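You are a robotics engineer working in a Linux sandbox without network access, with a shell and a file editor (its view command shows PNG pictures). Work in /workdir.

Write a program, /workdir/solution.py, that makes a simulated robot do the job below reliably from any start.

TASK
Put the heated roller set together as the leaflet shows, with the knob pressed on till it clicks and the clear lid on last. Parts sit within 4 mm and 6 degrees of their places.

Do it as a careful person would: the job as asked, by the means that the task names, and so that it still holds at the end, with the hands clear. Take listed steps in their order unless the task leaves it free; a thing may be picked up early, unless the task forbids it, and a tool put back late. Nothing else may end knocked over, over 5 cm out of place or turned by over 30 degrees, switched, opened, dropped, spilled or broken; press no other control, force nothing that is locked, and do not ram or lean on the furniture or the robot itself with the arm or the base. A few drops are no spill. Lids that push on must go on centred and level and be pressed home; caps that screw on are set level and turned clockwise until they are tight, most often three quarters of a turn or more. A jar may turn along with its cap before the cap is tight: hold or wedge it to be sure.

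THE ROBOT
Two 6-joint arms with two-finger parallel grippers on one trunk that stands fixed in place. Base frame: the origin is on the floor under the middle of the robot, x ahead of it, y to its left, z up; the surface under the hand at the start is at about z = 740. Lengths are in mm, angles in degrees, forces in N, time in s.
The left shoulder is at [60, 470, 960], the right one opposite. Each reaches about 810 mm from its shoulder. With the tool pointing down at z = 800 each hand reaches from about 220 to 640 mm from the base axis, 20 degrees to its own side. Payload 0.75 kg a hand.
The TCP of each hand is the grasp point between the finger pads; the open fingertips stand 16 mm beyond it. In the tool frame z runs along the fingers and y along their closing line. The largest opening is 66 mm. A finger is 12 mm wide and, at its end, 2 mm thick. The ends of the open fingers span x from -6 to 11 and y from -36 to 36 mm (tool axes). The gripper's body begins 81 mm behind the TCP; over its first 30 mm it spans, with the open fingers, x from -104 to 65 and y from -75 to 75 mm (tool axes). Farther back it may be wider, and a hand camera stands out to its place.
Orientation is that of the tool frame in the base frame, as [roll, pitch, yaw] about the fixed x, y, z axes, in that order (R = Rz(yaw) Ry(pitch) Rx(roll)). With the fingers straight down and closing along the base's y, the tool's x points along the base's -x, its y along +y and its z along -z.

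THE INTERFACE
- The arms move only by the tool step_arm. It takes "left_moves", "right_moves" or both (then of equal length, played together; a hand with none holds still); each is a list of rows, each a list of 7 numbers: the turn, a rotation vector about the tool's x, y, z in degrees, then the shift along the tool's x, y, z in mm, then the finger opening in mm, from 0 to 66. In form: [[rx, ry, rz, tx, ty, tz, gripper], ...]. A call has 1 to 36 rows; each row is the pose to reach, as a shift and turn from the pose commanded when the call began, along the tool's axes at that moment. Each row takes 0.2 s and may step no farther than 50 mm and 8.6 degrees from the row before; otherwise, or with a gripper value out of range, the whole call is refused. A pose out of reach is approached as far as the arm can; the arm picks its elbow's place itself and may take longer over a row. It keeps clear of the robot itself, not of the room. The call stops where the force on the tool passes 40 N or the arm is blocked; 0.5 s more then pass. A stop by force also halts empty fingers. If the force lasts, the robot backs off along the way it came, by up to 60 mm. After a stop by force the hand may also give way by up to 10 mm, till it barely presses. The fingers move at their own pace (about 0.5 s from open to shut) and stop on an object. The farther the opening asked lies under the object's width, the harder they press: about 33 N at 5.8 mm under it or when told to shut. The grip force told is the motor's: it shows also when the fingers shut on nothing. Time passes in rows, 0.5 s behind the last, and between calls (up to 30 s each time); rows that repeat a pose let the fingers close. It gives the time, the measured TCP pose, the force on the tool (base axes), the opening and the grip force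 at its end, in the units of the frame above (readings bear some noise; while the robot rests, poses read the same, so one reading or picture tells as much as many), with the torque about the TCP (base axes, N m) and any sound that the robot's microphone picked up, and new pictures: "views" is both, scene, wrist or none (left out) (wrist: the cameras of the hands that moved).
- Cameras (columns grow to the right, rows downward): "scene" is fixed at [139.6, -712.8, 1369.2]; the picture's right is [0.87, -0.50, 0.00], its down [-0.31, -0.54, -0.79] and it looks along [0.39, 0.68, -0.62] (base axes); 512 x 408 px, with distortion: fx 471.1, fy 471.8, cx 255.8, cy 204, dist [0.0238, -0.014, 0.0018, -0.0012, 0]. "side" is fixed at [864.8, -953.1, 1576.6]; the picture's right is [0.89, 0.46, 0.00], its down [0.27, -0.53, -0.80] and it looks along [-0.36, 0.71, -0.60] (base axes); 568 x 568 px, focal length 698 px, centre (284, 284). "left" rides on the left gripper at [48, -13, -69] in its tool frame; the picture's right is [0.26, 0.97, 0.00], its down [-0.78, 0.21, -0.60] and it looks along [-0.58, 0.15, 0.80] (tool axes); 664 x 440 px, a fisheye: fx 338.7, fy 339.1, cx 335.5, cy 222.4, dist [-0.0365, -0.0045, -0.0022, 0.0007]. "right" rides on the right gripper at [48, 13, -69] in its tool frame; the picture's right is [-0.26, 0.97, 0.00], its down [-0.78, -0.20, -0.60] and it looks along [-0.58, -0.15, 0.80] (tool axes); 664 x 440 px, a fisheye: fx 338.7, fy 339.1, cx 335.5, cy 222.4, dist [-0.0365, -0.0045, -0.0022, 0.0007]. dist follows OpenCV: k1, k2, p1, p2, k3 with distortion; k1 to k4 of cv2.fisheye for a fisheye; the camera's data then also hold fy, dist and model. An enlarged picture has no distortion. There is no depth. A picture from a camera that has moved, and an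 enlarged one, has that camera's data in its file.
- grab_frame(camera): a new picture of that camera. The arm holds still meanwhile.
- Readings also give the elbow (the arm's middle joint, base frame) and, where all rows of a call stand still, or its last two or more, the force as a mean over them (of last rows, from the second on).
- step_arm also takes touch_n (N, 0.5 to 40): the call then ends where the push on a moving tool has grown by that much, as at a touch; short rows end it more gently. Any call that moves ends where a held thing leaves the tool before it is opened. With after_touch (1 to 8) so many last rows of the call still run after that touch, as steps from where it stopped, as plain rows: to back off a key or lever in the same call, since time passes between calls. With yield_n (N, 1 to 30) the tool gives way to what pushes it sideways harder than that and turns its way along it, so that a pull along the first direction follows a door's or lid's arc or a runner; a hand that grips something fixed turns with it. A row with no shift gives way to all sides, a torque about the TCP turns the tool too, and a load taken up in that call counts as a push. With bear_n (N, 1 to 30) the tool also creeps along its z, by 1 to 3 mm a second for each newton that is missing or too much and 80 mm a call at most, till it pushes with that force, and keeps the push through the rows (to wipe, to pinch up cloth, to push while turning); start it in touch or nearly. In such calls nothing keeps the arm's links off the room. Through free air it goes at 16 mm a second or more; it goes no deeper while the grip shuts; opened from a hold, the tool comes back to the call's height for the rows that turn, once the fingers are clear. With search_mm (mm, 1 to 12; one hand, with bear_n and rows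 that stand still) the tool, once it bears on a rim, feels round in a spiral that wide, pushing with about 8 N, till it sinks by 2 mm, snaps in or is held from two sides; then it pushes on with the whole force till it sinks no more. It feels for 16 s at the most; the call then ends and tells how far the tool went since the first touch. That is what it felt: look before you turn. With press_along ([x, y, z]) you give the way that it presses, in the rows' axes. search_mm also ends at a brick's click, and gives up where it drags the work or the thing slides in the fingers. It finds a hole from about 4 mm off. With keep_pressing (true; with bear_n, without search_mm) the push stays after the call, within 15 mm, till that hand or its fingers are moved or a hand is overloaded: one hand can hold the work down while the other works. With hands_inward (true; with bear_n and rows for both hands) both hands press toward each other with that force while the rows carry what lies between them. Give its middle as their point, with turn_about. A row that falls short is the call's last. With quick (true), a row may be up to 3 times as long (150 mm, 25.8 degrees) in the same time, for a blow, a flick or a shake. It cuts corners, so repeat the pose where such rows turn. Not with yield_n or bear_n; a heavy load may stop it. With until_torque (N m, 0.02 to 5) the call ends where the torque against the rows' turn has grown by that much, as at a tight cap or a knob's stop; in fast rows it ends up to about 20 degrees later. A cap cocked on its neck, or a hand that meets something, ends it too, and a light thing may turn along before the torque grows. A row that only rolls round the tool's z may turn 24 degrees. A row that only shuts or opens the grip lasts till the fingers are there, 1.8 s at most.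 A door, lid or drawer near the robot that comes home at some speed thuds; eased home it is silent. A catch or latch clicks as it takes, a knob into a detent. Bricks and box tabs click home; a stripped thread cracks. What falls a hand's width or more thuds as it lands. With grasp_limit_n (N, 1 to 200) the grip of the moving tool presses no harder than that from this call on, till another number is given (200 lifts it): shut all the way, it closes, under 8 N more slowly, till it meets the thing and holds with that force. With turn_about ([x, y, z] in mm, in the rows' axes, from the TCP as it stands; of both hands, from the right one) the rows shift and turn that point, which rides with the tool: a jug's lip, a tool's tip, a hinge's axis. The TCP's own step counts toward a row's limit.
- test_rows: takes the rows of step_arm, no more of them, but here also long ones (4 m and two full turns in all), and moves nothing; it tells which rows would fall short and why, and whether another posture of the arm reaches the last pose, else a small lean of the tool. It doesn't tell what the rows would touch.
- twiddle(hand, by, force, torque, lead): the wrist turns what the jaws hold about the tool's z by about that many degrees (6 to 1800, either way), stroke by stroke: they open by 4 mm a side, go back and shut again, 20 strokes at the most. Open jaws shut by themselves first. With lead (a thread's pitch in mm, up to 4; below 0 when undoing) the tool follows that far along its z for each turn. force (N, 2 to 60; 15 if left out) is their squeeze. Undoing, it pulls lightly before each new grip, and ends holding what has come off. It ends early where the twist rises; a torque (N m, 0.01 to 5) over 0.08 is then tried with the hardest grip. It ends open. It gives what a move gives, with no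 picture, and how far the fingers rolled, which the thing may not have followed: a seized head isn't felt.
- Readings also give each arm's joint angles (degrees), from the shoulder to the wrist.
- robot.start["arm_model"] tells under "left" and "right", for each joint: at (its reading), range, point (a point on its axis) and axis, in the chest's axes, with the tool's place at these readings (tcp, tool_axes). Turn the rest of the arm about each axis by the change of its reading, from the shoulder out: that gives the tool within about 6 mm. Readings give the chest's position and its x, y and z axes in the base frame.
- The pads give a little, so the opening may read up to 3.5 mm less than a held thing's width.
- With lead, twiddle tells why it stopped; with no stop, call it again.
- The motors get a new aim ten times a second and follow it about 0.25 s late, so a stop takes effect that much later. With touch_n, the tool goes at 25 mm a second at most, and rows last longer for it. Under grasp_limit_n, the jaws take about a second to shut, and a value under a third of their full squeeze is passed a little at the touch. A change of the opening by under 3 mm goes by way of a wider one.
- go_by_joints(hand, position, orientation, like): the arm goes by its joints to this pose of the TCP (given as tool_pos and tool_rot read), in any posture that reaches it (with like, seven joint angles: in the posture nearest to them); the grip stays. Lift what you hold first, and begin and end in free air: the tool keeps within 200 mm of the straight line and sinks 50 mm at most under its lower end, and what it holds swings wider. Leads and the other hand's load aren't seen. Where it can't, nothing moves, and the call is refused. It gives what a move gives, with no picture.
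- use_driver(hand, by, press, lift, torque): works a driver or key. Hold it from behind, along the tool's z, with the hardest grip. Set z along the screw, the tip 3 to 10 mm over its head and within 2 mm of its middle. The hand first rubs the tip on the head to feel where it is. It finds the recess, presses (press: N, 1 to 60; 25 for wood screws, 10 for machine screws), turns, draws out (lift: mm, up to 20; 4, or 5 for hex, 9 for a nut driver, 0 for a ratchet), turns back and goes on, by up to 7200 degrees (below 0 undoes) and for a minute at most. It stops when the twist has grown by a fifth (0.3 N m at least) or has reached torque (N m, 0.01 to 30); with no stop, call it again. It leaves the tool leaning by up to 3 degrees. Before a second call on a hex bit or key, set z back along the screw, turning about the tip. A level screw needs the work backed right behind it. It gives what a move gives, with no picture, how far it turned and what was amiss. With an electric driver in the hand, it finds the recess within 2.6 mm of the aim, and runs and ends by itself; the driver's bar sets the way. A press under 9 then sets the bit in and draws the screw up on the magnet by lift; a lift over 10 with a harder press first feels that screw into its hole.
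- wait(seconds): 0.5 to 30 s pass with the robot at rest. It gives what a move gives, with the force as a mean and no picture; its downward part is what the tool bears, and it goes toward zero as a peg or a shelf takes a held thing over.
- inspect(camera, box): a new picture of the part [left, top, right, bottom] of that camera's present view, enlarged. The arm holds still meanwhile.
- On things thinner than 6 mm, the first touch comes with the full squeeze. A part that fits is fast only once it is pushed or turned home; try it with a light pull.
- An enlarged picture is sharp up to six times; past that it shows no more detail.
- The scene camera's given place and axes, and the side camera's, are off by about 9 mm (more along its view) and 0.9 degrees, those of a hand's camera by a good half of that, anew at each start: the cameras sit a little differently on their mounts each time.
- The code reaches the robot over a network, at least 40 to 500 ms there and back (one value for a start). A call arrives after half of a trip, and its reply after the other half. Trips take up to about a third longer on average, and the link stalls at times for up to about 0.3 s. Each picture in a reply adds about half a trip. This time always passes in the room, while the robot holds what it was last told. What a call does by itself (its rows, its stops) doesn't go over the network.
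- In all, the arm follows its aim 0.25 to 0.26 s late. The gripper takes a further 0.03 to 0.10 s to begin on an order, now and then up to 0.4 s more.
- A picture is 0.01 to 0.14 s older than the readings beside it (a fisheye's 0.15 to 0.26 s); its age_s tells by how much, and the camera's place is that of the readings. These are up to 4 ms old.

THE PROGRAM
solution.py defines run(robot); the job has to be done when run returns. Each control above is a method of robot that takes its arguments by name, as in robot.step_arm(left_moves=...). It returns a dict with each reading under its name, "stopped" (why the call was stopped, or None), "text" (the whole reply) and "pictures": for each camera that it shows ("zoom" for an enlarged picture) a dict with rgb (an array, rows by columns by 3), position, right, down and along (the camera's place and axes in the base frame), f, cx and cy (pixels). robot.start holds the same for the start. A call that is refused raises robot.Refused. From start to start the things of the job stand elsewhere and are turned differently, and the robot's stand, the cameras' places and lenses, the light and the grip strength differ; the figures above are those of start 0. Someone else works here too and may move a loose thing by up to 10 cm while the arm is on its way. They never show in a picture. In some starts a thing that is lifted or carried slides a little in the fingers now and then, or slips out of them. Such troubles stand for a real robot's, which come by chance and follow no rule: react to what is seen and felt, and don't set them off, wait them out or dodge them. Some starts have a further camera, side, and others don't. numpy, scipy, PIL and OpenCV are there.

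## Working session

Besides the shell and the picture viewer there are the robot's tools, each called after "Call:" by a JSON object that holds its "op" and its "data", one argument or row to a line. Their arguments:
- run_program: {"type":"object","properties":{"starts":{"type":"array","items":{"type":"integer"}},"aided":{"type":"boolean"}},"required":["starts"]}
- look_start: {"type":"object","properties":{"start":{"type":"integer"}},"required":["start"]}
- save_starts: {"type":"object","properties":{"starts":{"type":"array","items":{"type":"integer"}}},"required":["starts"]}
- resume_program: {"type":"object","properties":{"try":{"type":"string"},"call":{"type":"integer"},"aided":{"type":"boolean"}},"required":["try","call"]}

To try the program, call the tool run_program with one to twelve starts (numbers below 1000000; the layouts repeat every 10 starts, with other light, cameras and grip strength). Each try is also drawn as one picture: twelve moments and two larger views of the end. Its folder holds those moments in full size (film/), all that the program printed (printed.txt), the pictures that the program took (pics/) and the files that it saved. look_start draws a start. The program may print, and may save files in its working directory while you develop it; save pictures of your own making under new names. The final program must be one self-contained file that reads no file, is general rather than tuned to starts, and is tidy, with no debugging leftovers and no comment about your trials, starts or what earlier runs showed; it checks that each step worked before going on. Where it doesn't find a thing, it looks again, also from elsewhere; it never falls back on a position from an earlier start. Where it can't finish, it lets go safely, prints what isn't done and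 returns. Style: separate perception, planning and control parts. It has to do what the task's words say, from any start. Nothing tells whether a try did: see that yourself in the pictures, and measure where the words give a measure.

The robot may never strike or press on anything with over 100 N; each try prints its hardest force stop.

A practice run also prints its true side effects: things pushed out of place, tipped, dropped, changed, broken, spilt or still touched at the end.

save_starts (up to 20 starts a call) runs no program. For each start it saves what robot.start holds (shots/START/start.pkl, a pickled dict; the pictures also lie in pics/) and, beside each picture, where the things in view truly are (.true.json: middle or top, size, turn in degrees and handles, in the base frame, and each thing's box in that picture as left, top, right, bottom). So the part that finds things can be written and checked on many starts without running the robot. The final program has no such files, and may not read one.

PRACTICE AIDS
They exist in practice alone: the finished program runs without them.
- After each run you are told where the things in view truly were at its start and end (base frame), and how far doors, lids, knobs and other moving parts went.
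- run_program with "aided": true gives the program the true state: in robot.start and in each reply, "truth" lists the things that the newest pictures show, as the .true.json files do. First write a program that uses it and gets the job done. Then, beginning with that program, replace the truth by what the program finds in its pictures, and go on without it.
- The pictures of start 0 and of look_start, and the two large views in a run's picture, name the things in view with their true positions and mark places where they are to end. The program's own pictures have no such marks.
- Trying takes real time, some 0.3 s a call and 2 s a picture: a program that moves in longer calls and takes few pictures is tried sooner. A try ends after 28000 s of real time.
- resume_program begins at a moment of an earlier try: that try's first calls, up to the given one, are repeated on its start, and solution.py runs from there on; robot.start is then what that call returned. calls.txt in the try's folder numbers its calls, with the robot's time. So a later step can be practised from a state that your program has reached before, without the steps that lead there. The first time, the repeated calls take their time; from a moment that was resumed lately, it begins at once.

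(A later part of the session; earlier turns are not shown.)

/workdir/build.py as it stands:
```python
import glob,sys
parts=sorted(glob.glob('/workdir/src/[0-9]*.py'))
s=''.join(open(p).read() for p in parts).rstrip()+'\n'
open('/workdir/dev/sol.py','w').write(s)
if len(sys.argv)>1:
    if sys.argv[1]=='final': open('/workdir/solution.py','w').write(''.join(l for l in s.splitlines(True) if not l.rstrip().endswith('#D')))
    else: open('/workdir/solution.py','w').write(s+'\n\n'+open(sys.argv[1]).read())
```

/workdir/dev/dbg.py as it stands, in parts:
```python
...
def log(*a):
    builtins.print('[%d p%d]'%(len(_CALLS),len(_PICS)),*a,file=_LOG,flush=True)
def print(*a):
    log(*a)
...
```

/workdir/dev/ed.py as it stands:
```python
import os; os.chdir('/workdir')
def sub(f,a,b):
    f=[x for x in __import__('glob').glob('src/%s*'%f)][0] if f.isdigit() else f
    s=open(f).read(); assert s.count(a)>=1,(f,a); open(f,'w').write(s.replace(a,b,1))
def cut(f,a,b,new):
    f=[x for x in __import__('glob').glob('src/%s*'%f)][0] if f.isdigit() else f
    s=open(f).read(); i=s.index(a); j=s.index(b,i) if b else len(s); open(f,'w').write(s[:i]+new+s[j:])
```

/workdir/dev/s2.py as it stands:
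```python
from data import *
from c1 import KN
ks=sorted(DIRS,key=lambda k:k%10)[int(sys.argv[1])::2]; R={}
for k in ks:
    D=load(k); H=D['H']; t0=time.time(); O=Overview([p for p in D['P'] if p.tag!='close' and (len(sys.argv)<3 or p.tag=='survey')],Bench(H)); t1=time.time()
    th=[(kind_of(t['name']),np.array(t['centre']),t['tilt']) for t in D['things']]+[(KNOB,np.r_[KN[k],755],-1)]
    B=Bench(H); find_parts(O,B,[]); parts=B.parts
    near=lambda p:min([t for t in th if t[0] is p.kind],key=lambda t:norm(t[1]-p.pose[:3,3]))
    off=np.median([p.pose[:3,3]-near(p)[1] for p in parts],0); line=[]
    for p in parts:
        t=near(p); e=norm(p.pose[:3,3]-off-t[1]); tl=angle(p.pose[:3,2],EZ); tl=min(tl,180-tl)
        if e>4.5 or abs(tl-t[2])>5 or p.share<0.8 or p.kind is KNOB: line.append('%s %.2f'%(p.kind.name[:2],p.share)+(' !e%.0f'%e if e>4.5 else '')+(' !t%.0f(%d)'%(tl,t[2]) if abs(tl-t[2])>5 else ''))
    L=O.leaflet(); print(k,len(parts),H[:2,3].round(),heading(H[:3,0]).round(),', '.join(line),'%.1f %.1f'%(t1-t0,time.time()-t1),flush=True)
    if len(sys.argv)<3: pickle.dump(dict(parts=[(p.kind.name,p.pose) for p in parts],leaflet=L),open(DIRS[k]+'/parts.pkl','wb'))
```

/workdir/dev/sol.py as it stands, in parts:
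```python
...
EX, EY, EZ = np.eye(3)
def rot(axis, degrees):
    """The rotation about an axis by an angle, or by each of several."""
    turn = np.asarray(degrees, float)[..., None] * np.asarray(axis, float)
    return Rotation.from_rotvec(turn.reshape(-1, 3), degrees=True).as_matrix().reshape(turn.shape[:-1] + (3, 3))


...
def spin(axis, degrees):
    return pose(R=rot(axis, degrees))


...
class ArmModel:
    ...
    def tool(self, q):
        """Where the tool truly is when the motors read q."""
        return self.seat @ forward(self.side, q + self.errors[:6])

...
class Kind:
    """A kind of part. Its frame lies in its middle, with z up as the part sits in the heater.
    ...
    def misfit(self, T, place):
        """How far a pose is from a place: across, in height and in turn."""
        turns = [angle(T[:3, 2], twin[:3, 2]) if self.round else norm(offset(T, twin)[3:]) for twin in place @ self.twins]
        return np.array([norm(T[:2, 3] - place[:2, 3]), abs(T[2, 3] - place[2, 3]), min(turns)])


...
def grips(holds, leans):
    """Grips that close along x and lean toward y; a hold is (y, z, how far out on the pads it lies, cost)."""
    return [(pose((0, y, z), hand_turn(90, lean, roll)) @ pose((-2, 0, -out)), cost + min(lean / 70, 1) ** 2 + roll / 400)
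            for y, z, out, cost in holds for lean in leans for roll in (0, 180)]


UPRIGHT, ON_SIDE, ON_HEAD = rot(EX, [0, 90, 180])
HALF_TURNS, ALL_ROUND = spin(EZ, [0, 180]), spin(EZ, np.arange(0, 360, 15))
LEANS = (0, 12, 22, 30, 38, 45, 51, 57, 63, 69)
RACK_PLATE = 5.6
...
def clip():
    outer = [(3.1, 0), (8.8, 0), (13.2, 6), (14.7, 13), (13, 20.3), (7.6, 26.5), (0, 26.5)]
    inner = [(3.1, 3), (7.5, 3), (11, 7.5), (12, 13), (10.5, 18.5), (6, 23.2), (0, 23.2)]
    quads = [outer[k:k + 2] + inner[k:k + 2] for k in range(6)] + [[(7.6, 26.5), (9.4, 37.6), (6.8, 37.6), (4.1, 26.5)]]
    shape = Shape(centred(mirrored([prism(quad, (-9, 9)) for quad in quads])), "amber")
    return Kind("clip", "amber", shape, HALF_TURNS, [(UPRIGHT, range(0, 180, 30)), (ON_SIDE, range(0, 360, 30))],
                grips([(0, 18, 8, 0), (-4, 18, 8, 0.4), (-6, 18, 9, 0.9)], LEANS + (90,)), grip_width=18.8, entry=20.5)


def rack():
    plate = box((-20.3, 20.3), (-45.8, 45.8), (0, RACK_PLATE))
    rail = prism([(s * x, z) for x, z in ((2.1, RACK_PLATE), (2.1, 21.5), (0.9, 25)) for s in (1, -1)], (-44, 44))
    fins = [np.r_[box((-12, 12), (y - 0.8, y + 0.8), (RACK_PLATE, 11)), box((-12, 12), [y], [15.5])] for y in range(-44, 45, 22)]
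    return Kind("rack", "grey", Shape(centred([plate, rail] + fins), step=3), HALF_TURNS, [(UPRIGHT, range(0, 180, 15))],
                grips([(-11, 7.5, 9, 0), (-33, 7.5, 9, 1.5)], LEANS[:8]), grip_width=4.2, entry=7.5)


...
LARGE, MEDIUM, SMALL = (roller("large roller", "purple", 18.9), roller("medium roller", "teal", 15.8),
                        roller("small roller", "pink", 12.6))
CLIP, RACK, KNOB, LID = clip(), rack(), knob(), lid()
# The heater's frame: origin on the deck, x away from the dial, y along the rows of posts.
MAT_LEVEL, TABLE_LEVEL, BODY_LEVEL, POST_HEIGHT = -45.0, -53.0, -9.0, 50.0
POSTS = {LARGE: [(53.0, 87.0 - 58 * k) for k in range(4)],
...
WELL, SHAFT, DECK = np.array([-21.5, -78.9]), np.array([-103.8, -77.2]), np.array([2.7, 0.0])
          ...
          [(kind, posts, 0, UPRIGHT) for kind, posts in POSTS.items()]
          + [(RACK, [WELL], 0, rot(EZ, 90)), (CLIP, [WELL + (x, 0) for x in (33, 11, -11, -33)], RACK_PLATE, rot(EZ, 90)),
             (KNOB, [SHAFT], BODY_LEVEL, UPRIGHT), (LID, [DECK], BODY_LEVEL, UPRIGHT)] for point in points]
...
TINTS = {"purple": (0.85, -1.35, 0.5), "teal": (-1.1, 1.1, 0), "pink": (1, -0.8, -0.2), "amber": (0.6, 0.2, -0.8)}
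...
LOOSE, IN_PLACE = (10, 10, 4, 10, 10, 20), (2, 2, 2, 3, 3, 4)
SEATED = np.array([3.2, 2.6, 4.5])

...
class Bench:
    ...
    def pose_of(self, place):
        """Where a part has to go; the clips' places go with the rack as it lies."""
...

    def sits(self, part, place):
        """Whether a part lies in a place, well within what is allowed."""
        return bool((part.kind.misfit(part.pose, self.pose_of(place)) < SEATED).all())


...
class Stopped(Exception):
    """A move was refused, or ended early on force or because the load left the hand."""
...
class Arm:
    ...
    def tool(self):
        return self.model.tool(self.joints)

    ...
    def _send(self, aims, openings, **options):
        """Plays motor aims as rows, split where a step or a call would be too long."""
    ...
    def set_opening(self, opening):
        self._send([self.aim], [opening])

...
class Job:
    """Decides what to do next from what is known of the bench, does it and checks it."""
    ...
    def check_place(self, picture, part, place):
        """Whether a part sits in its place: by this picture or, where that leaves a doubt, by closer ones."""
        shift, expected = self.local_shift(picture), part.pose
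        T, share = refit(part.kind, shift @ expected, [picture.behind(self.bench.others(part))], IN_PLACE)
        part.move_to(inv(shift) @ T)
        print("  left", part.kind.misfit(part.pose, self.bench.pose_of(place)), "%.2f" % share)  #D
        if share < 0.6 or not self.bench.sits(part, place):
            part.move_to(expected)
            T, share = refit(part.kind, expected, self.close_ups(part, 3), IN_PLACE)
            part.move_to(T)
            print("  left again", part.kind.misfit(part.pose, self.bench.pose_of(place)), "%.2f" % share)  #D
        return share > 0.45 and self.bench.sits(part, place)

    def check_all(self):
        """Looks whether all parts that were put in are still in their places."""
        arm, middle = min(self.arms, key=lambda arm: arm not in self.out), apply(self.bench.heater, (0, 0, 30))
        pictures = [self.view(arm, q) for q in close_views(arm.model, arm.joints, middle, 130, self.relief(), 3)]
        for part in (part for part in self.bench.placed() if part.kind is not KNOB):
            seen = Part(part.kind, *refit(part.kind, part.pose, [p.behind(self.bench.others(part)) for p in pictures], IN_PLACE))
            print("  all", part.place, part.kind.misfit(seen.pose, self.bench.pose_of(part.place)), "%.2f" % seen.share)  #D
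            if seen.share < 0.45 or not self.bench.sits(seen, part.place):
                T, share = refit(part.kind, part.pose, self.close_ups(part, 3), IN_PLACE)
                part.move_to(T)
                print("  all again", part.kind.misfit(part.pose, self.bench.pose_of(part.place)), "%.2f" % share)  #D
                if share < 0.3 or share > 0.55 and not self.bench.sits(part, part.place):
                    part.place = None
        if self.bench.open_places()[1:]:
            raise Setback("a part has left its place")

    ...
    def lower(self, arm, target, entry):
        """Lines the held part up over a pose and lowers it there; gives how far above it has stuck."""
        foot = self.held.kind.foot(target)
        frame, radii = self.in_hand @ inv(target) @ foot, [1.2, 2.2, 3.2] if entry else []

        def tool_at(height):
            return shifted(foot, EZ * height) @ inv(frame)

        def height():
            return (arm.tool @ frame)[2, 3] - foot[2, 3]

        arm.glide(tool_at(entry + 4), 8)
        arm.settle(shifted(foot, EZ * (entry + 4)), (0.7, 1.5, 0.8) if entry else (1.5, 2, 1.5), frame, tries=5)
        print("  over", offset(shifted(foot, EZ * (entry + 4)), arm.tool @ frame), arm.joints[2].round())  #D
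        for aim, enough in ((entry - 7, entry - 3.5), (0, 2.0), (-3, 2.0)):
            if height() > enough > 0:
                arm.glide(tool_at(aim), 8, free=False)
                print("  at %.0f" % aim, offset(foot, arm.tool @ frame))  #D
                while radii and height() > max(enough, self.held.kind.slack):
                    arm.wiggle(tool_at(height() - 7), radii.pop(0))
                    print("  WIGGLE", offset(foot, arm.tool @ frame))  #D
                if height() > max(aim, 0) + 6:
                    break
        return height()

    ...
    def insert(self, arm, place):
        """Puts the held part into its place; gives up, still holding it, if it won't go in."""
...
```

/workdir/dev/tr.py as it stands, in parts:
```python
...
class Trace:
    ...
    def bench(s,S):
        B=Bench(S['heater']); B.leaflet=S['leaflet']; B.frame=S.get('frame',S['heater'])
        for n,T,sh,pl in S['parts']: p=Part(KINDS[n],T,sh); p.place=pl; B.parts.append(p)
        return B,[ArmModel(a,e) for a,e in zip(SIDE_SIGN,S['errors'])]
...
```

```bash
cd /workdir; python3 - <<'E'
import sys; sys.path.insert(0,'/workdir/dev')
from ed import *
cut('30','    return Kind("clip"','def rack','''    rests = [(UPRIGHT, range(0, 180, 30)), (ON_SIDE, range(0, 360, 30)), (rot(EY, 102), range(0, 360, 30)), (ON_HEAD, range(0, 180, 30))]
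    by_wings = grips([(0, 18, 8, 0), (-4, 18, 8, 0.4), (-6, 18, 9, 0.9)], LEANS + (90,))
    by_hinge = [(spin(EZ, 90) @ T, cost) for T, cost in grips([(0, 5, 7, 3), (0, 5, 11, 3.5)], (35, 50, 65, 125, 140, 155))]
    return Kind("clip", "amber", shape, HALF_TURNS, rests, by_wings + by_hinge, grip_width=18.8, entry=20.5, slack=4.5)


''')
sub('30','grip_width=4.2, entry=7.5)','grip_width=4.2, entry=7, slack=4)')
sub('30','+ [(RACK, [WELL], 0, rot(EZ, 90)), (CLIP, [WELL + (x, 0) for x in (33, 11, -11, -33)], RACK_PLATE, rot(EZ, 90)),',
 '+ [(RACK, [WELL], WELL_FLOOR, rot(EZ, 90)),\n             (CLIP, [WELL + (x, 0) for x in (33, 11, -11, -33)], WELL_FLOOR + RACK_PLATE, rot(EZ, 90)),')
sub('30','MAT_LEVEL, TABLE_LEVEL, BODY_LEVEL, POST_HEIGHT = -45.0, -53.0, -9.0, 50.0','MAT_LEVEL, TABLE_LEVEL, BODY_LEVEL, WELL_FLOOR, POST_HEIGHT = -45.0, -53.0, -9.0, 0.9, 50.0')
sub('80','max(enough, self.held.kind.slack):','max(enough, self.held.kind.slack - 2):')
sub('50','SEATED = np.array([3.2, 2.6, 4.5])','SEATED, SEEING_ERROR = np.array([3.2, 2.6, 4.5]), np.array([1.3, 1.4, 2.5])')
cut('50','    def sits(self',None,'''    def sits(self, part, place, leeway=0.0):
        """Whether a part lies in a place, well within what is allowed but for the leeway."""
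        return bool((part.kind.misfit(part.pose, self.pose_of(place)) < SEATED + leeway).all())


''')
sub('80','return share > 0.45 and self.bench.sits(part, place)','return share > 0.45 and self.bench.sits(part, place, SEEING_ERROR)')
sub('80','if part.kind is not KNOB):\n            seen','if part.kind.colour in TINTS):\n            seen')
sub('80','not self.bench.sits(part, part.place):\n                    part.place = None','not self.bench.sits(part, part.place, SEEING_ERROR):\n                    part.place = None')
sub('80','"""Looks whether all parts that were put in are still in their places."""','"""Looks whether the rollers and the clips, and so the rack under them, are still in their places."""')
E
python3 build.py
cat > dev/drop.py <<'E'

# ---- drop injection ----
_rng=np.random.default_rng(int(re.search(r'start(\d+)',os.getcwd()).group(1)))
_P={'large roller':0.4,'medium roller':0.4,'small roller':0.4,'clip':0.45,'rack':0.6,'knob':0.6,'lid':0.7}
_sw=Job.swing; _N=collections.Counter()
def _swing(s,arm,q,opening=None):
    if s.held and arm.opening==0 and _rng.random()<_P[s.held.kind.name]*0.5**_N[s.held.kind.name]*(1.5 if s.held.kind.round and s.held.kind is not KNOB else 1):
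        f=arm.follow; _N[s.held.kind.name]+=1
        def g(path,op=None,**k):
            n=len(path); at=int(_rng.integers(max(1,n//4),n+1)); path=np.r_[path,path[-1:],path[-1:]][:at+2]
            f(path,np.where(np.arange(len(path))<at-1,0,min(66,arm.width+14)),free=False)
            log('DROP',s.held.kind.name,'row',at,'of',n,(arm.tool@s.in_hand)[:3,3])
            arm._send([arm.aim]*3,[arm.opening]*3); arm.set_opening(0); arm.aim,arm.aim_known=arm.joints,False
            raise Stopped('injected')
        arm.follow=g
        try: _sw(s,arm,q,opening)
        finally: del arm.follow
    else: _sw(s,arm,q,opening)
Job.swing=_swing
E
cat dev/dbg.py dev/drop.py > dev/dbgdrop.py; python3 build.py dev/dbgdrop.py; cd dev; export OMP_NUM_THREADS=1; python3 -c "
from sol import *
print(len(CLIP.grips),len(CLIP.rests))"; (timeout 550 python3 s2.py 0 x > /tmp/h0.txt 2>&1 &  timeout 550 python3 s2.py 1 x > /tmp/h1.txt 2>&1; wait); cat /tmp/h0.txt /tmp/h1.txt | cut -c1-200
```

```text
90 36
0 17 [562.  68.] -0.0 la 0.79, cl 0.74, kn 0.92 !e5 !t26(-1) 1.1 14.6
2 17 [565.  69.] 0.0 kn 0.98 1.1 12.1
14 17 [566.  70.] -0.0 li 0.76, kn 0.82 !e7 !t8(-1) 1.1 16.5
6 17 [572.  71.] 0.0 me 0.79, cl 0.67, kn 0.97 !e9 !t84(-1) 1.0 16.7
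8 17 [571.  60.] -1.0 li 0.86 !e5, cl 0.89 !e5, kn 0.88 !t17(-1) 1.2 12.6
11 17 [565.  67.] -0.0 la 0.74, kn 0.92 !e8 1.1 15.7
13 17 [565.  65.] 0.0 ra 0.89 !t7(0), kn 0.88 !t9(-1) 1.1 12.9
5 17 [617.  26.] 1.0 li 0.77 !e5, la 0.93 !e6, cl 0.95 !e6, cl 0.93 !e7, cl 0.84 !e6, kn 0.94 !e6 1.1 15.2
17 17 [563.  69.] 0.0 ra 0.88 !t7(0), kn 0.95 !e12 1.1 13.0
19 17 [578.  71.] 0.0 la 0.80, cl 0.87 !e5, kn 0.93 !e16 !t23(-1) 1.1 15.2
```

Call:
{"op": "run_program", "data": {
  "starts": [0,1,2,4,7,9],
  "aided": true
}}

```text
start 0: the program ran to its end; ended at 2996 s after 1287 calls; force stops 0; side effects: none; picture: runs/022_start0/film.png
truly, at the start (base frame, mm): large hair roller middle [561.0, -350.0, 771.0], turned -102.0 degrees; large hair roller middle [729.0, -191.0, 758.0], turned -101.0 degrees; large hair roller middle [455.0, -190.0, 779.0], turned -10.0 degrees; large hair roller middle [443.0, -368.0, 771.0], turned 4.0 degrees; medium hair roller middle [641.0, -239.0, 779.0], turned -177.0 degrees; medium hair roller middle [321.0, 186.0, 771.0], turned 23.0 degrees; medium hair roller middle [563.0, -238.0, 779.0], turned 49.0 degrees; small hair roller middle [320.0, -216.0, 771.0], turned -49.0 degrees; small hair roller middle [371.0, -369.0, 752.0], turned 10.0 degrees; small hair roller middle [601.0, -166.0, 779.0], turned -5.0 degrees; clip rack middle [407.0, -106.0, 761.0], turned -96.0 degrees; claw clip middle [371.0, 124.0, 767.0], turned 3.0 degrees; claw clip middle [327.0, 53.0, 759.0], turned -104.0 degrees; claw clip middle [578.0, 267.0, 767.0], turned 130.0 degrees; claw clip middle [408.0, 36.0, 767.0], turned -127.0 degrees; clear heater lid middle [546.0, 384.0, 800.0], turned -179.0 degrees
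truly, at the end (base frame, mm): large hair roller middle [620.0, 38.0, 824.0], turned 85.0 degrees; large hair roller middle [620.0, 155.0, 824.0], turned -64.0 degrees; large hair roller middle [621.0, -19.0, 824.0], turned -71.0 degrees; large hair roller middle [621.0, 96.0, 824.0], turned -107.0 degrees; medium hair roller middle [530.0, 78.0, 809.0], turned 92.0 degrees; medium hair roller middle [568.0, 51.0, 824.0], turned -118.0 degrees; medium hair roller middle [548.0, 140.0, 808.0], turned -172.0 degrees; small hair roller middle [518.0, 105.0, 824.0], turned 41.0 degrees; small hair roller middle [517.0, 157.0, 824.0], turned 93.0 degrees; small hair roller middle [518.0, 51.0, 824.0], turned 38.0 degrees; clip rack middle [545.0, -13.0, 806.0], turned -90.0 degrees; claw clip middle [371.0, 124.0, 767.0], turned 3.0 degrees; claw clip middle [327.0, 53.0, 759.0], turned -104.0 degrees; claw clip middle [578.0, 267.0, 767.0], turned 130.0 degrees; claw clip middle [408.0, 36.0, 767.0], turned -127.0 degrees; clear heater lid middle [546.0, 384.0, 800.0], turned -179.0 degrees
setbacks 28 jams 11 ] Not in place: 1 x large roller, 2 x medium roller, 1 x rack, 4 x clip, 1 x knob, 1 x lid [1287 p450] real 2541 s

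start 1: the program ran to its end; ended at 7358 s after 3270 calls; force stops 1, the hardest at 46 N; side effects: none; picture: runs/022_start1/film.png
truly, at the start (base frame, mm): large hair roller middle [726.0, -199.0, 758.0], turned -92.0 degrees; large hair roller middle [366.0, -304.0, 779.0], turned -31.0 degrees; large hair roller middle [600.0, -100.0, 779.0], turned 134.0 degrees; large hair roller middle [399.0, -125.0, 779.0], turned -85.0 degrees; medium hair roller middle [426.0, -352.0, 771.0], turned -17.0 degrees; medium hair roller middle [613.0, -371.0, 771.0], turned 151.0 degrees; medium hair roller middle [584.0, -296.0, 779.0], turned 22.0 degrees; small hair roller middle [306.0, -101.0, 752.0], turned -87.0 degrees; small hair roller middle [368.0, -366.0, 771.0], turned 24.0 degrees; small hair roller middle [444.0, -249.0, 779.0], turned 7.0 degrees; clip rack middle [397.0, 36.0, 761.0], turned 165.0 degrees; claw clip middle [374.0, 137.0, 767.0], turned -107.0 degrees; claw clip middle [307.0, -18.0, 749.0], turned 91.0 degrees; claw clip middle [310.0, 127.0, 759.0], turned 67.0 degrees; claw clip middle [321.0, 296.0, 759.0], turned -11.0 degrees; clear heater lid middle [550.0, 375.0, 800.0], turned -64.0 degrees
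truly, at the end (base frame, mm): large hair roller middle [669.0, 66.0, 823.0], turned -81.0 degrees; large hair roller middle [654.0, -84.0, 779.0], turned -35.0 degrees; large hair roller middle [687.0, 10.0, 822.0], turned -153.0 degrees; large hair roller middle [646.0, 15.0, 815.0], turned -175.0 degrees; medium hair roller middle [616.0, 61.0, 824.0], turned -71.0 degrees; medium hair roller middle [584.0, 59.0, 809.0], turned -161.0 degrees; medium hair roller middle [599.0, 111.0, 824.0], turned 57.0 degrees; small hair roller middle [504.0, 47.0, 797.0], turned 131.0 degrees; small hair roller middle [562.0, 29.0, 824.0], turned -51.0 degrees; small hair roller middle [518.0, 5.0, 797.0], turned 95.0 degrees; clip rack middle [599.0, -114.0, 761.0], turned -22.0 degrees; claw clip middle [376.0, 137.0, 767.0], turned -107.0 degrees; claw clip middle [307.0, -18.0, 749.0], turned 91.0 degrees; claw clip middle [310.0, 127.0, 759.0], turned 67.0 degrees; claw clip middle [321.0, 296.0, 759.0], turned -11.0 degrees; clear heater lid middle [552.0, 376.0, 800.0], turned -64.0 degrees
setbacks 47 jams 93 x large roller, 1 x medium roller, 3 x small roller, 1 x rack, 4 x clip, 1 x knob, 1 x lid [3270 p836] real 7221 s

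start 2: the program ran to its end; ended at 3360 s after 1448 calls; force stops 1, the hardest at 40 N; side effects: hr clip2 on the floor; picture: runs/022_start2/film.png
truly, at the start (base frame, mm): large hair roller middle [328.0, -348.0, 771.0], turned -53.0 degrees; large hair roller middle [315.0, -124.0, 771.0], turned 48.0 degrees; large hair roller middle [397.0, -127.0, 779.0], turned -47.0 degrees; large hair roller middle [518.0, -157.0, 779.0], turned 168.0 degrees; medium hair roller middle [561.0, -386.0, 771.0], turned 136.0 degrees; medium hair roller middle [639.0, -198.0, 779.0], turned -106.0 degrees; medium hair roller middle [500.0, -234.0, 779.0], turned 34.0 degrees; small hair roller middle [389.0, -352.0, 771.0], turned -138.0 degrees; small hair roller middle [507.0, -101.0, 779.0], turned -144.0 degrees; small hair roller middle [605.0, -270.0, 779.0], turned 73.0 degrees; clip rack middle [344.0, 157.0, 761.0], turned -102.0 degrees; claw clip middle [303.0, 377.0, 759.0], turned 80.0 degrees; claw clip middle [353.0, 14.0, 767.0], turned 134.0 degrees; claw clip middle [311.0, -64.0, 759.0], turned 60.0 degrees; claw clip middle [321.0, 67.0, 759.0], turned 3.0 degrees; clear heater lid middle [567.0, 429.0, 800.0], turned -105.0 degrees
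truly, at the end (base frame, mm): large hair roller middle [622.0, 27.0, 824.0], turned 18.0 degrees; large hair roller middle [181.0, -65.0, 64.0], turned -40.0 degrees; large hair roller middle [622.0, -31.0, 824.0], turned -79.0 degrees; large hair roller middle [551.0, 20.0, 824.0], turned -103.0 degrees; medium hair roller middle [588.0, 18.0, 826.0], turned 104.0 degrees; medium hair roller middle [570.0, 146.0, 824.0], turned 57.0 degrees; medium hair roller middle [561.0, -149.0, 763.0], turned -176.0 degrees; small hair roller middle [518.0, 94.0, 824.0], turned -161.0 degrees; small hair roller middle [518.0, 40.0, 824.0], turned -176.0 degrees; small hair roller middle [182.0, -1.0, 58.0], turned -89.0 degrees; clip rack middle [548.0, 61.0, 834.0], turned 44.0 degrees; claw clip middle [303.0, 377.0, 759.0], turned 80.0 degrees; claw clip middle [313.0, 39.0, 749.0], turned 101.0 degrees; claw clip middle [314.0, 148.0, 9.0], turned -74.0 degrees; claw clip middle [319.0, 67.0, 759.0], turned 2.0 degrees; clear heater lid middle [568.0, 427.0, 800.0], turned -105.0 degrees
setbacks 33 jams 19  place: 2 x large roller, 2 x medium roller, 1 x small roller, 1 x rack, 4 x clip, 1 x lid [1448 p451] real 3528 s

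start 4: the program ran to its end; ended at 3280 s after 1518 calls; force stops 0; side effects: none; picture: runs/022_start4/film.png
truly, at the start (base frame, mm): large hair roller middle [595.0, -377.0, 771.0], turned 73.0 degrees; large hair roller middle [620.0, -170.0, 779.0], turned -82.0 degrees; large hair roller middle [596.0, -282.0, 779.0], turned 13.0 degrees; large hair roller middle [383.0, -361.0, 771.0], turned -160.0 degrees; medium hair roller middle [314.0, -73.0, 771.0], turned -45.0 degrees; medium hair roller middle [564.0, -172.0, 779.0], turned 4.0 degrees; medium hair roller middle [488.0, -192.0, 779.0], turned -22.0 degrees; small hair roller middle [436.0, -209.0, 779.0], turned 60.0 degrees; small hair roller middle [443.0, -102.0, 779.0], turned -149.0 degrees; small hair roller middle [596.0, -92.0, 779.0], turned -139.0 degrees; clip rack middle [392.0, 37.0, 761.0], turned -1.0 degrees; claw clip middle [352.0, 255.0, 767.0], turned -14.0 degrees; claw clip middle [305.0, 70.0, 749.0], turned -77.0 degrees; claw clip middle [312.0, -115.0, 749.0], turned -104.0 degrees; claw clip middle [307.0, 177.0, 749.0], turned 114.0 degrees; clear heater lid middle [571.0, 405.0, 799.0], turned 170.0 degrees
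truly, at the end (base frame, mm): large hair roller middle [618.0, -18.0, 824.0], turned 164.0 degrees; large hair roller middle [617.0, 155.0, 824.0], turned -6.0 degrees; large hair roller middle [617.0, 97.0, 824.0], turned 73.0 degrees; large hair roller middle [617.0, 40.0, 824.0], turned -100.0 degrees; medium hair roller middle [517.0, 78.0, 809.0], turned 90.0 degrees; medium hair roller middle [565.0, 51.0, 824.0], turned -48.0 degrees; medium hair roller middle [565.0, 105.0, 824.0], turned 40.0 degrees; small hair roller middle [515.0, 105.0, 824.0], turned 69.0 degrees; small hair roller middle [515.0, 51.0, 824.0], turned -108.0 degrees; small hair roller middle [471.0, 31.0, 814.0], turned -131.0 degrees; clip rack middle [545.0, -13.0, 806.0], turned -89.0 degrees; claw clip middle [578.0, -12.0, 818.0], turned -89.0 degrees; claw clip middle [422.0, -72.0, 757.0], turned 78.0 degrees; claw clip middle [496.0, 25.0, 802.0], turned 137.0 degrees; claw clip middle [555.0, -13.0, 818.0], turned -89.0 degrees; clear heater lid middle [571.0, 406.0, 799.0], turned 170.0 degrees
setbacks 32 jams 11 [1518 p561] Not in place: 1 x medium roller, 1 x small roller, 2 x clip, 1 x knob, 1 x lid [1518 p561] real 2855 s

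start 7: the program ran to its end; ended at 2648 s after 1289 calls; force stops 1, the hardest at 40 N; side effects: none; picture: runs/022_start7/film.png
truly, at the start (base frame, mm): large hair roller middle [557.0, -194.0, 779.0], turned 77.0 degrees; large hair roller middle [484.0, -176.0, 779.0], turned -34.0 degrees; large hair roller middle [435.0, -265.0, 779.0], turned -62.0 degrees; large hair roller middle [723.0, -153.0, 758.0], turned -82.0 degrees; medium hair roller middle [309.0, -118.0, 771.0], turned 172.0 degrees; medium hair roller middle [314.0, -346.0, 755.0], turned 133.0 degrees; medium hair roller middle [537.0, -306.0, 779.0], turned 135.0 degrees; small hair roller middle [570.0, -410.0, 771.0], turned 80.0 degrees; small hair roller middle [359.0, -111.0, 779.0], turned -166.0 degrees; small hair roller middle [627.0, -256.0, 779.0], turned 19.0 degrees; clip rack middle [383.0, -17.0, 761.0], turned 0.0 degrees; claw clip middle [390.0, 338.0, 767.0], turned -7.0 degrees; claw clip middle [303.0, -23.0, 759.0], turned 74.0 degrees; claw clip middle [477.0, -112.0, 767.0], turned 93.0 degrees; claw clip middle [542.0, -101.0, 767.0], turned -27.0 degrees; clear heater lid middle [548.0, 362.0, 800.0], turned -83.0 degrees
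truly, at the end (base frame, mm): large hair roller middle [608.0, 82.0, 824.0], turned -130.0 degrees; large hair roller middle [606.0, -35.0, 824.0], turned 61.0 degrees; large hair roller middle [607.0, 24.0, 824.0], turned -3.0 degrees; large hair roller middle [610.0, 140.0, 824.0], turned -179.0 degrees; medium hair roller middle [502.0, 18.0, 824.0], turned -109.0 degrees; medium hair roller middle [556.0, 91.0, 824.0], turned -101.0 degrees; medium hair roller middle [554.0, 38.0, 824.0], turned -160.0 degrees; small hair roller middle [505.0, 92.0, 824.0], turned -164.0 degrees; small hair roller middle [468.0, 91.0, 802.0], turned -139.0 degrees; small hair roller middle [575.0, -8.0, 812.0], turned -1.0 degrees; clip rack middle [526.0, -25.0, 821.0], turned -91.0 degrees; claw clip middle [390.0, 338.0, 767.0], turned -7.0 degrees; claw clip middle [303.0, -23.0, 759.0], turned 74.0 degrees; claw clip middle [528.0, -163.0, 762.0], turned -36.0 degrees; claw clip middle [542.0, -101.0, 767.0], turned -27.0 degrees; clear heater lid middle [548.0, 362.0, 800.0], turned -83.0 degrees
setbacks 23 jams 16 [1289 p394] Not in place: 1 x medium roller, 2 x small roller, 1 x rack, 4 x clip, 1 x lid [1289 p394] real 2435 s

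start 9: the program ran to its end; ended at 1776 s after 835 calls; force stops 0; side effects: none; picture: runs/022_start9/film.png
truly, at the start (base frame, mm): large hair roller middle [430.0, -126.0, 779.0], turned -117.0 degrees; large hair roller middle [314.0, -259.0, 771.0], turned -6.0 degrees; large hair roller middle [587.0, -280.0, 779.0], turned 13.0 degrees; large hair roller middle [585.0, -221.0, 779.0], turned 13.0 degrees; medium hair roller middle [435.0, -352.0, 771.0], turned 146.0 degrees; medium hair roller middle [407.0, -51.0, 779.0], turned 96.0 degrees; medium hair roller middle [328.0, -358.0, 771.0], turned -67.0 degrees; small hair roller middle [323.0, -3.0, 771.0], turned -176.0 degrees; small hair roller middle [500.0, -296.0, 779.0], turned 151.0 degrees; small hair roller middle [514.0, -112.0, 779.0], turned -6.0 degrees; clip rack middle [372.0, 63.0, 761.0], turned -110.0 degrees; claw clip middle [421.0, 242.0, 767.0], turned -146.0 degrees; claw clip middle [379.0, 360.0, 767.0], turned -172.0 degrees; claw clip middle [321.0, 391.0, 759.0], turned 100.0 degrees; claw clip middle [320.0, 221.0, 759.0], turned 171.0 degrees; clear heater lid middle [565.0, 356.0, 800.0], turned -99.0 degrees
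truly, at the end (base frame, mm): large hair roller middle [620.0, 39.0, 824.0], turned -101.0 degrees; large hair roller middle [621.0, 97.0, 824.0], turned 25.0 degrees; large hair roller middle [621.0, 155.0, 824.0], turned 148.0 degrees; large hair roller middle [619.0, -19.0, 824.0], turned 74.0 degrees; medium hair roller middle [568.0, 51.0, 824.0], turned 117.0 degrees; medium hair roller middle [472.0, 101.0, 815.0], turned 83.0 degrees; medium hair roller middle [545.0, 99.0, 824.0], turned -19.0 degrees; small hair roller middle [517.0, 52.0, 824.0], turned -85.0 degrees; small hair roller middle [517.0, 158.0, 824.0], turned -177.0 degrees; small hair roller middle [517.0, 106.0, 824.0], turned 66.0 degrees; clip rack middle [532.0, 50.0, 868.0], turned -67.0 degrees; claw clip middle [421.0, 242.0, 767.0], turned -146.0 degrees; claw clip middle [379.0, 360.0, 767.0], turned -173.0 degrees; claw clip middle [321.0, 391.0, 759.0], turned 100.0 degrees; claw clip middle [320.0, 221.0, 759.0], turned 171.0 degrees; clear heater lid middle [565.0, 356.0, 800.0], turned -99.0 degrees
setbacks 23 jams 0 [825 p309] Not in place: 2 x medium roller, 1 x rack, 4 x clip, 1 x knob, 1 x lid [825 p309] real 1470 s
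```

```bash
cd /workdir/dev; export OMP_NUM_THREADS=1; cat > d1.py <<'E'
from tr import *
import re
def kind_of2(n): return {'large':LARGE,'mediu':MEDIUM,'small':SMALL,'clip ':RACK,'claw ':CLIP,'clear':LID}.get(n[:5])
def drops(n,k):
    t=Trace(n,k); L=open(t.dir+'/log.txt').read().split('\n'); out=[]
    for i,l in enumerate(L):
        m=re.match(r'\[(\d+) p(\d+)\] DROP (\w+)',l)
        if m:
            nxt=[re.match(r'\[(\d+) p(\d+)\] stock',x) for x in L[i:]]; nxt=[x for x in nxt if x]
            if nxt: out.append(dict(kind=m.group(3),line=l,p0=int(m.group(2)),p1=int(nxt[0].group(2)),c0=int(m.group(1)),c1=int(nxt[0].group(1))))
    return t,out
if __name__=='__main__':
    t,D=drops(22,0); print([c[2]['truth'] for c in t.calls if c[2].get('truth')][40][:2])
    for k in (0,1,2,4,7,9):
        t,D=drops(22,k)
        for d in D: print(k,d['line'],d['p1'])
E
python3 d1.py | cut -c1-600
```

```text
[{'name': 'large hair roller', 'centre': [561.0, -350.0, 771.0], 'size': [38.0, 36.0, 62.0], 'yaw': -102.0, 'tilt': 0, 'foot_top_z': [740.0, 802.0]}, {'name': 'large hair roller', 'centre': [729.0, -191.0, 758.0], 'size': [38.0, 36.0, 62.0], 'yaw': -101.0, 'tilt': 90, 'foot_top_z': [732.0, 784.0]}]
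0 [101 p39] DROP large roller row 25 of 52 [ 478.5 -158.3  885.7] 51
0 [141 p53] DROP large roller row 14 of 52 [ 490.8 -184.6  858.9] 65
0 [259 p81] DROP medium roller row 12 of 19 [402.9 -25.2 845. ] 93
0 [313 p98] DROP large roller row 18 of 18 [616.7 154.3 886.6] 110
0 [449 p152] DROP medium roller row 11 of 13 [563.6 104.4 886.5] 164
0 [615 p183] DROP medium roller row 4 of 5 [561.6 104.4 885.2] 195
0 [859 p293] DROP small roller row 5 of 22 [ 344.6 -186.   821.6] 305
0 [1020 p328] DROP rack row 11 of 14 [539.8 -11.8 838. ] 340
0 [1171 p396] DROP knob row 31 of 46 [451.6  17.  836.6] 408
1 [82 p35] DROP large roller row 12 of 14 [618.6 -18.8 892.6] 47
1 [120 p49] DROP large roller row 23 of 23 [620.3 -18.7 891.7] 61
1 [354 p81] DROP large roller row 16 of 17 [617.9 -26.9 847.4] 93
1 [970 p273] DROP medium roller row 21 of 25 [602.2  61.  896.6] 285
1 [1009 p287] DROP medium roller row 4 of 18 [ 567.3 -239.   839.3] 299
1 [1360 p383] DROP small roller row 12 of 14 [556.5  50.  885.9] 395
1 [1401 p397] DROP small roller row 24 of 30 [549.4  48.7 894. ] 409
1 [1528 p419] DROP small roller row 4 of 14 [477.1  -0.9 861.8] 431
1 [1619 p439] DROP small roller row 28 of 35 [434.8 -29.7 822. ] 451
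1 [2098 p505] DROP small roller row 9 of 14 [551.3  46.2 909.2] 517
1 [2413 p642] DROP rack row 5 of 9 [601.3 -12.5 871.6] 655
1 [2476 p659] DROP rack row 3 of 10 [457.  -85.4 848.3] 671
1 [2673 p699] DROP rack row 23 of 37 [584.4 -35.3 945.2] 711
1 [2957 p765] DROP knob row 11 of 14 [435.5 -32.6 773.7] 777
1 [3054 p788] DROP knob row 17 of 18 [444.7 -29.5 770.9] 801
1 [3059 p788] DROP knob row 4 of 4 [448.4 -27.1 770.3] 801
2 [82 p35] DROP large roller row 5 of 18 [387.1 -65.2 845.5] 47
2 [141 p53] DROP large roller row 6 of 13 [ 393.7 -175.7  811.8] 65
2 [231 p77] DROP large roller row 11 of 17 [604.7  95.  938.2] 89
2 [515 p201] DROP medium roller row 8 of 18 [542.5  42.3 908.9] 213
2 [557 p215] DROP medium roller row 23 of 28 [566.   49.8 919.6] 227
2 [797 p249] DROP medium roller row 10 of 18 [387.7 -61.8 860.5] 261
2 [1008 p295] DROP small roller row 27 of 39 [365.7  12.  869.3] 307
2 [1284 p382] DROP rack row 46 of 72 [534.2  61.1 998.1] 394
4 [99 p39] DROP large roller row 17 of 17 [386.7 -51.6 794.9] 52
4 [104 p39] DROP large roller row 4 of 4 [386.  -52.7 794.7] 52
4 [293 p86] DROP medium roller row 22 of 23 [565.7  53.8 886.8] 98
4 [601 p182] DROP small roller row 7 of 12 [401.8 -36.1 852.6] 194
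4 [882 p272] DROP clip row 37 of 58 [548.4 -10.3 902.2] 284
4 [1390 p501] DROP knob row 38 of 62 [451.8  87.7 937.2] 513
7 [144 p46] DROP large roller row 2 of 9 [ 501.3 -150.   857.5] 58
7 [197 p63] DROP large roller row 7 of 16 [549.9  22.2 913.2] 75
7 [307 p91] DROP medium roller row 14 of 18 [560.7  55.3 902.8] 103
7 [652 p188] DROP small roller row 5 of 13 [460.5 -15.8 882. ] 200
7 [690 p202] DROP small roller row 11 of 12 [514.9  55.  885.9] 214
7 [727 p216] DROP small roller row 13 of 19 [517.2  43.4 910.2] 228
7 [767 p230] DROP small roller row 10 of 29 [ 575.5 -301.4  809.9] 242
7 [927 p256] DROP small roller row 3 of 5 [513.9  54.4 873.1] 268
7 [1134 p336] DROP rack row 8 of 10 [539.5 -13.9 811.9] 349
9 [100 p39] DROP large roller row 4 of 14 [521.9 -65.4 893. ] 51
9 [221 p71] DROP medium roller row 25 of 36 [ 500.8  106.8 1128.1] 83
9 [294 p92] DROP medium roller row 11 of 14 [578.5 110.1 896. ] 104
9 [621 p225] DROP small roller row 3 of 14 [421.6  41.6 881.1] 237
9 [681 p243] DROP rack row 21 of 33 [ 545.4   57.7 1076.9] 255
```

```bash
cd /workdir/dev; export OMP_NUM_THREADS=1; python3 tr.py 22 9 92n 93n 94n 98n 99n 100n
```

```text
(no output)
```

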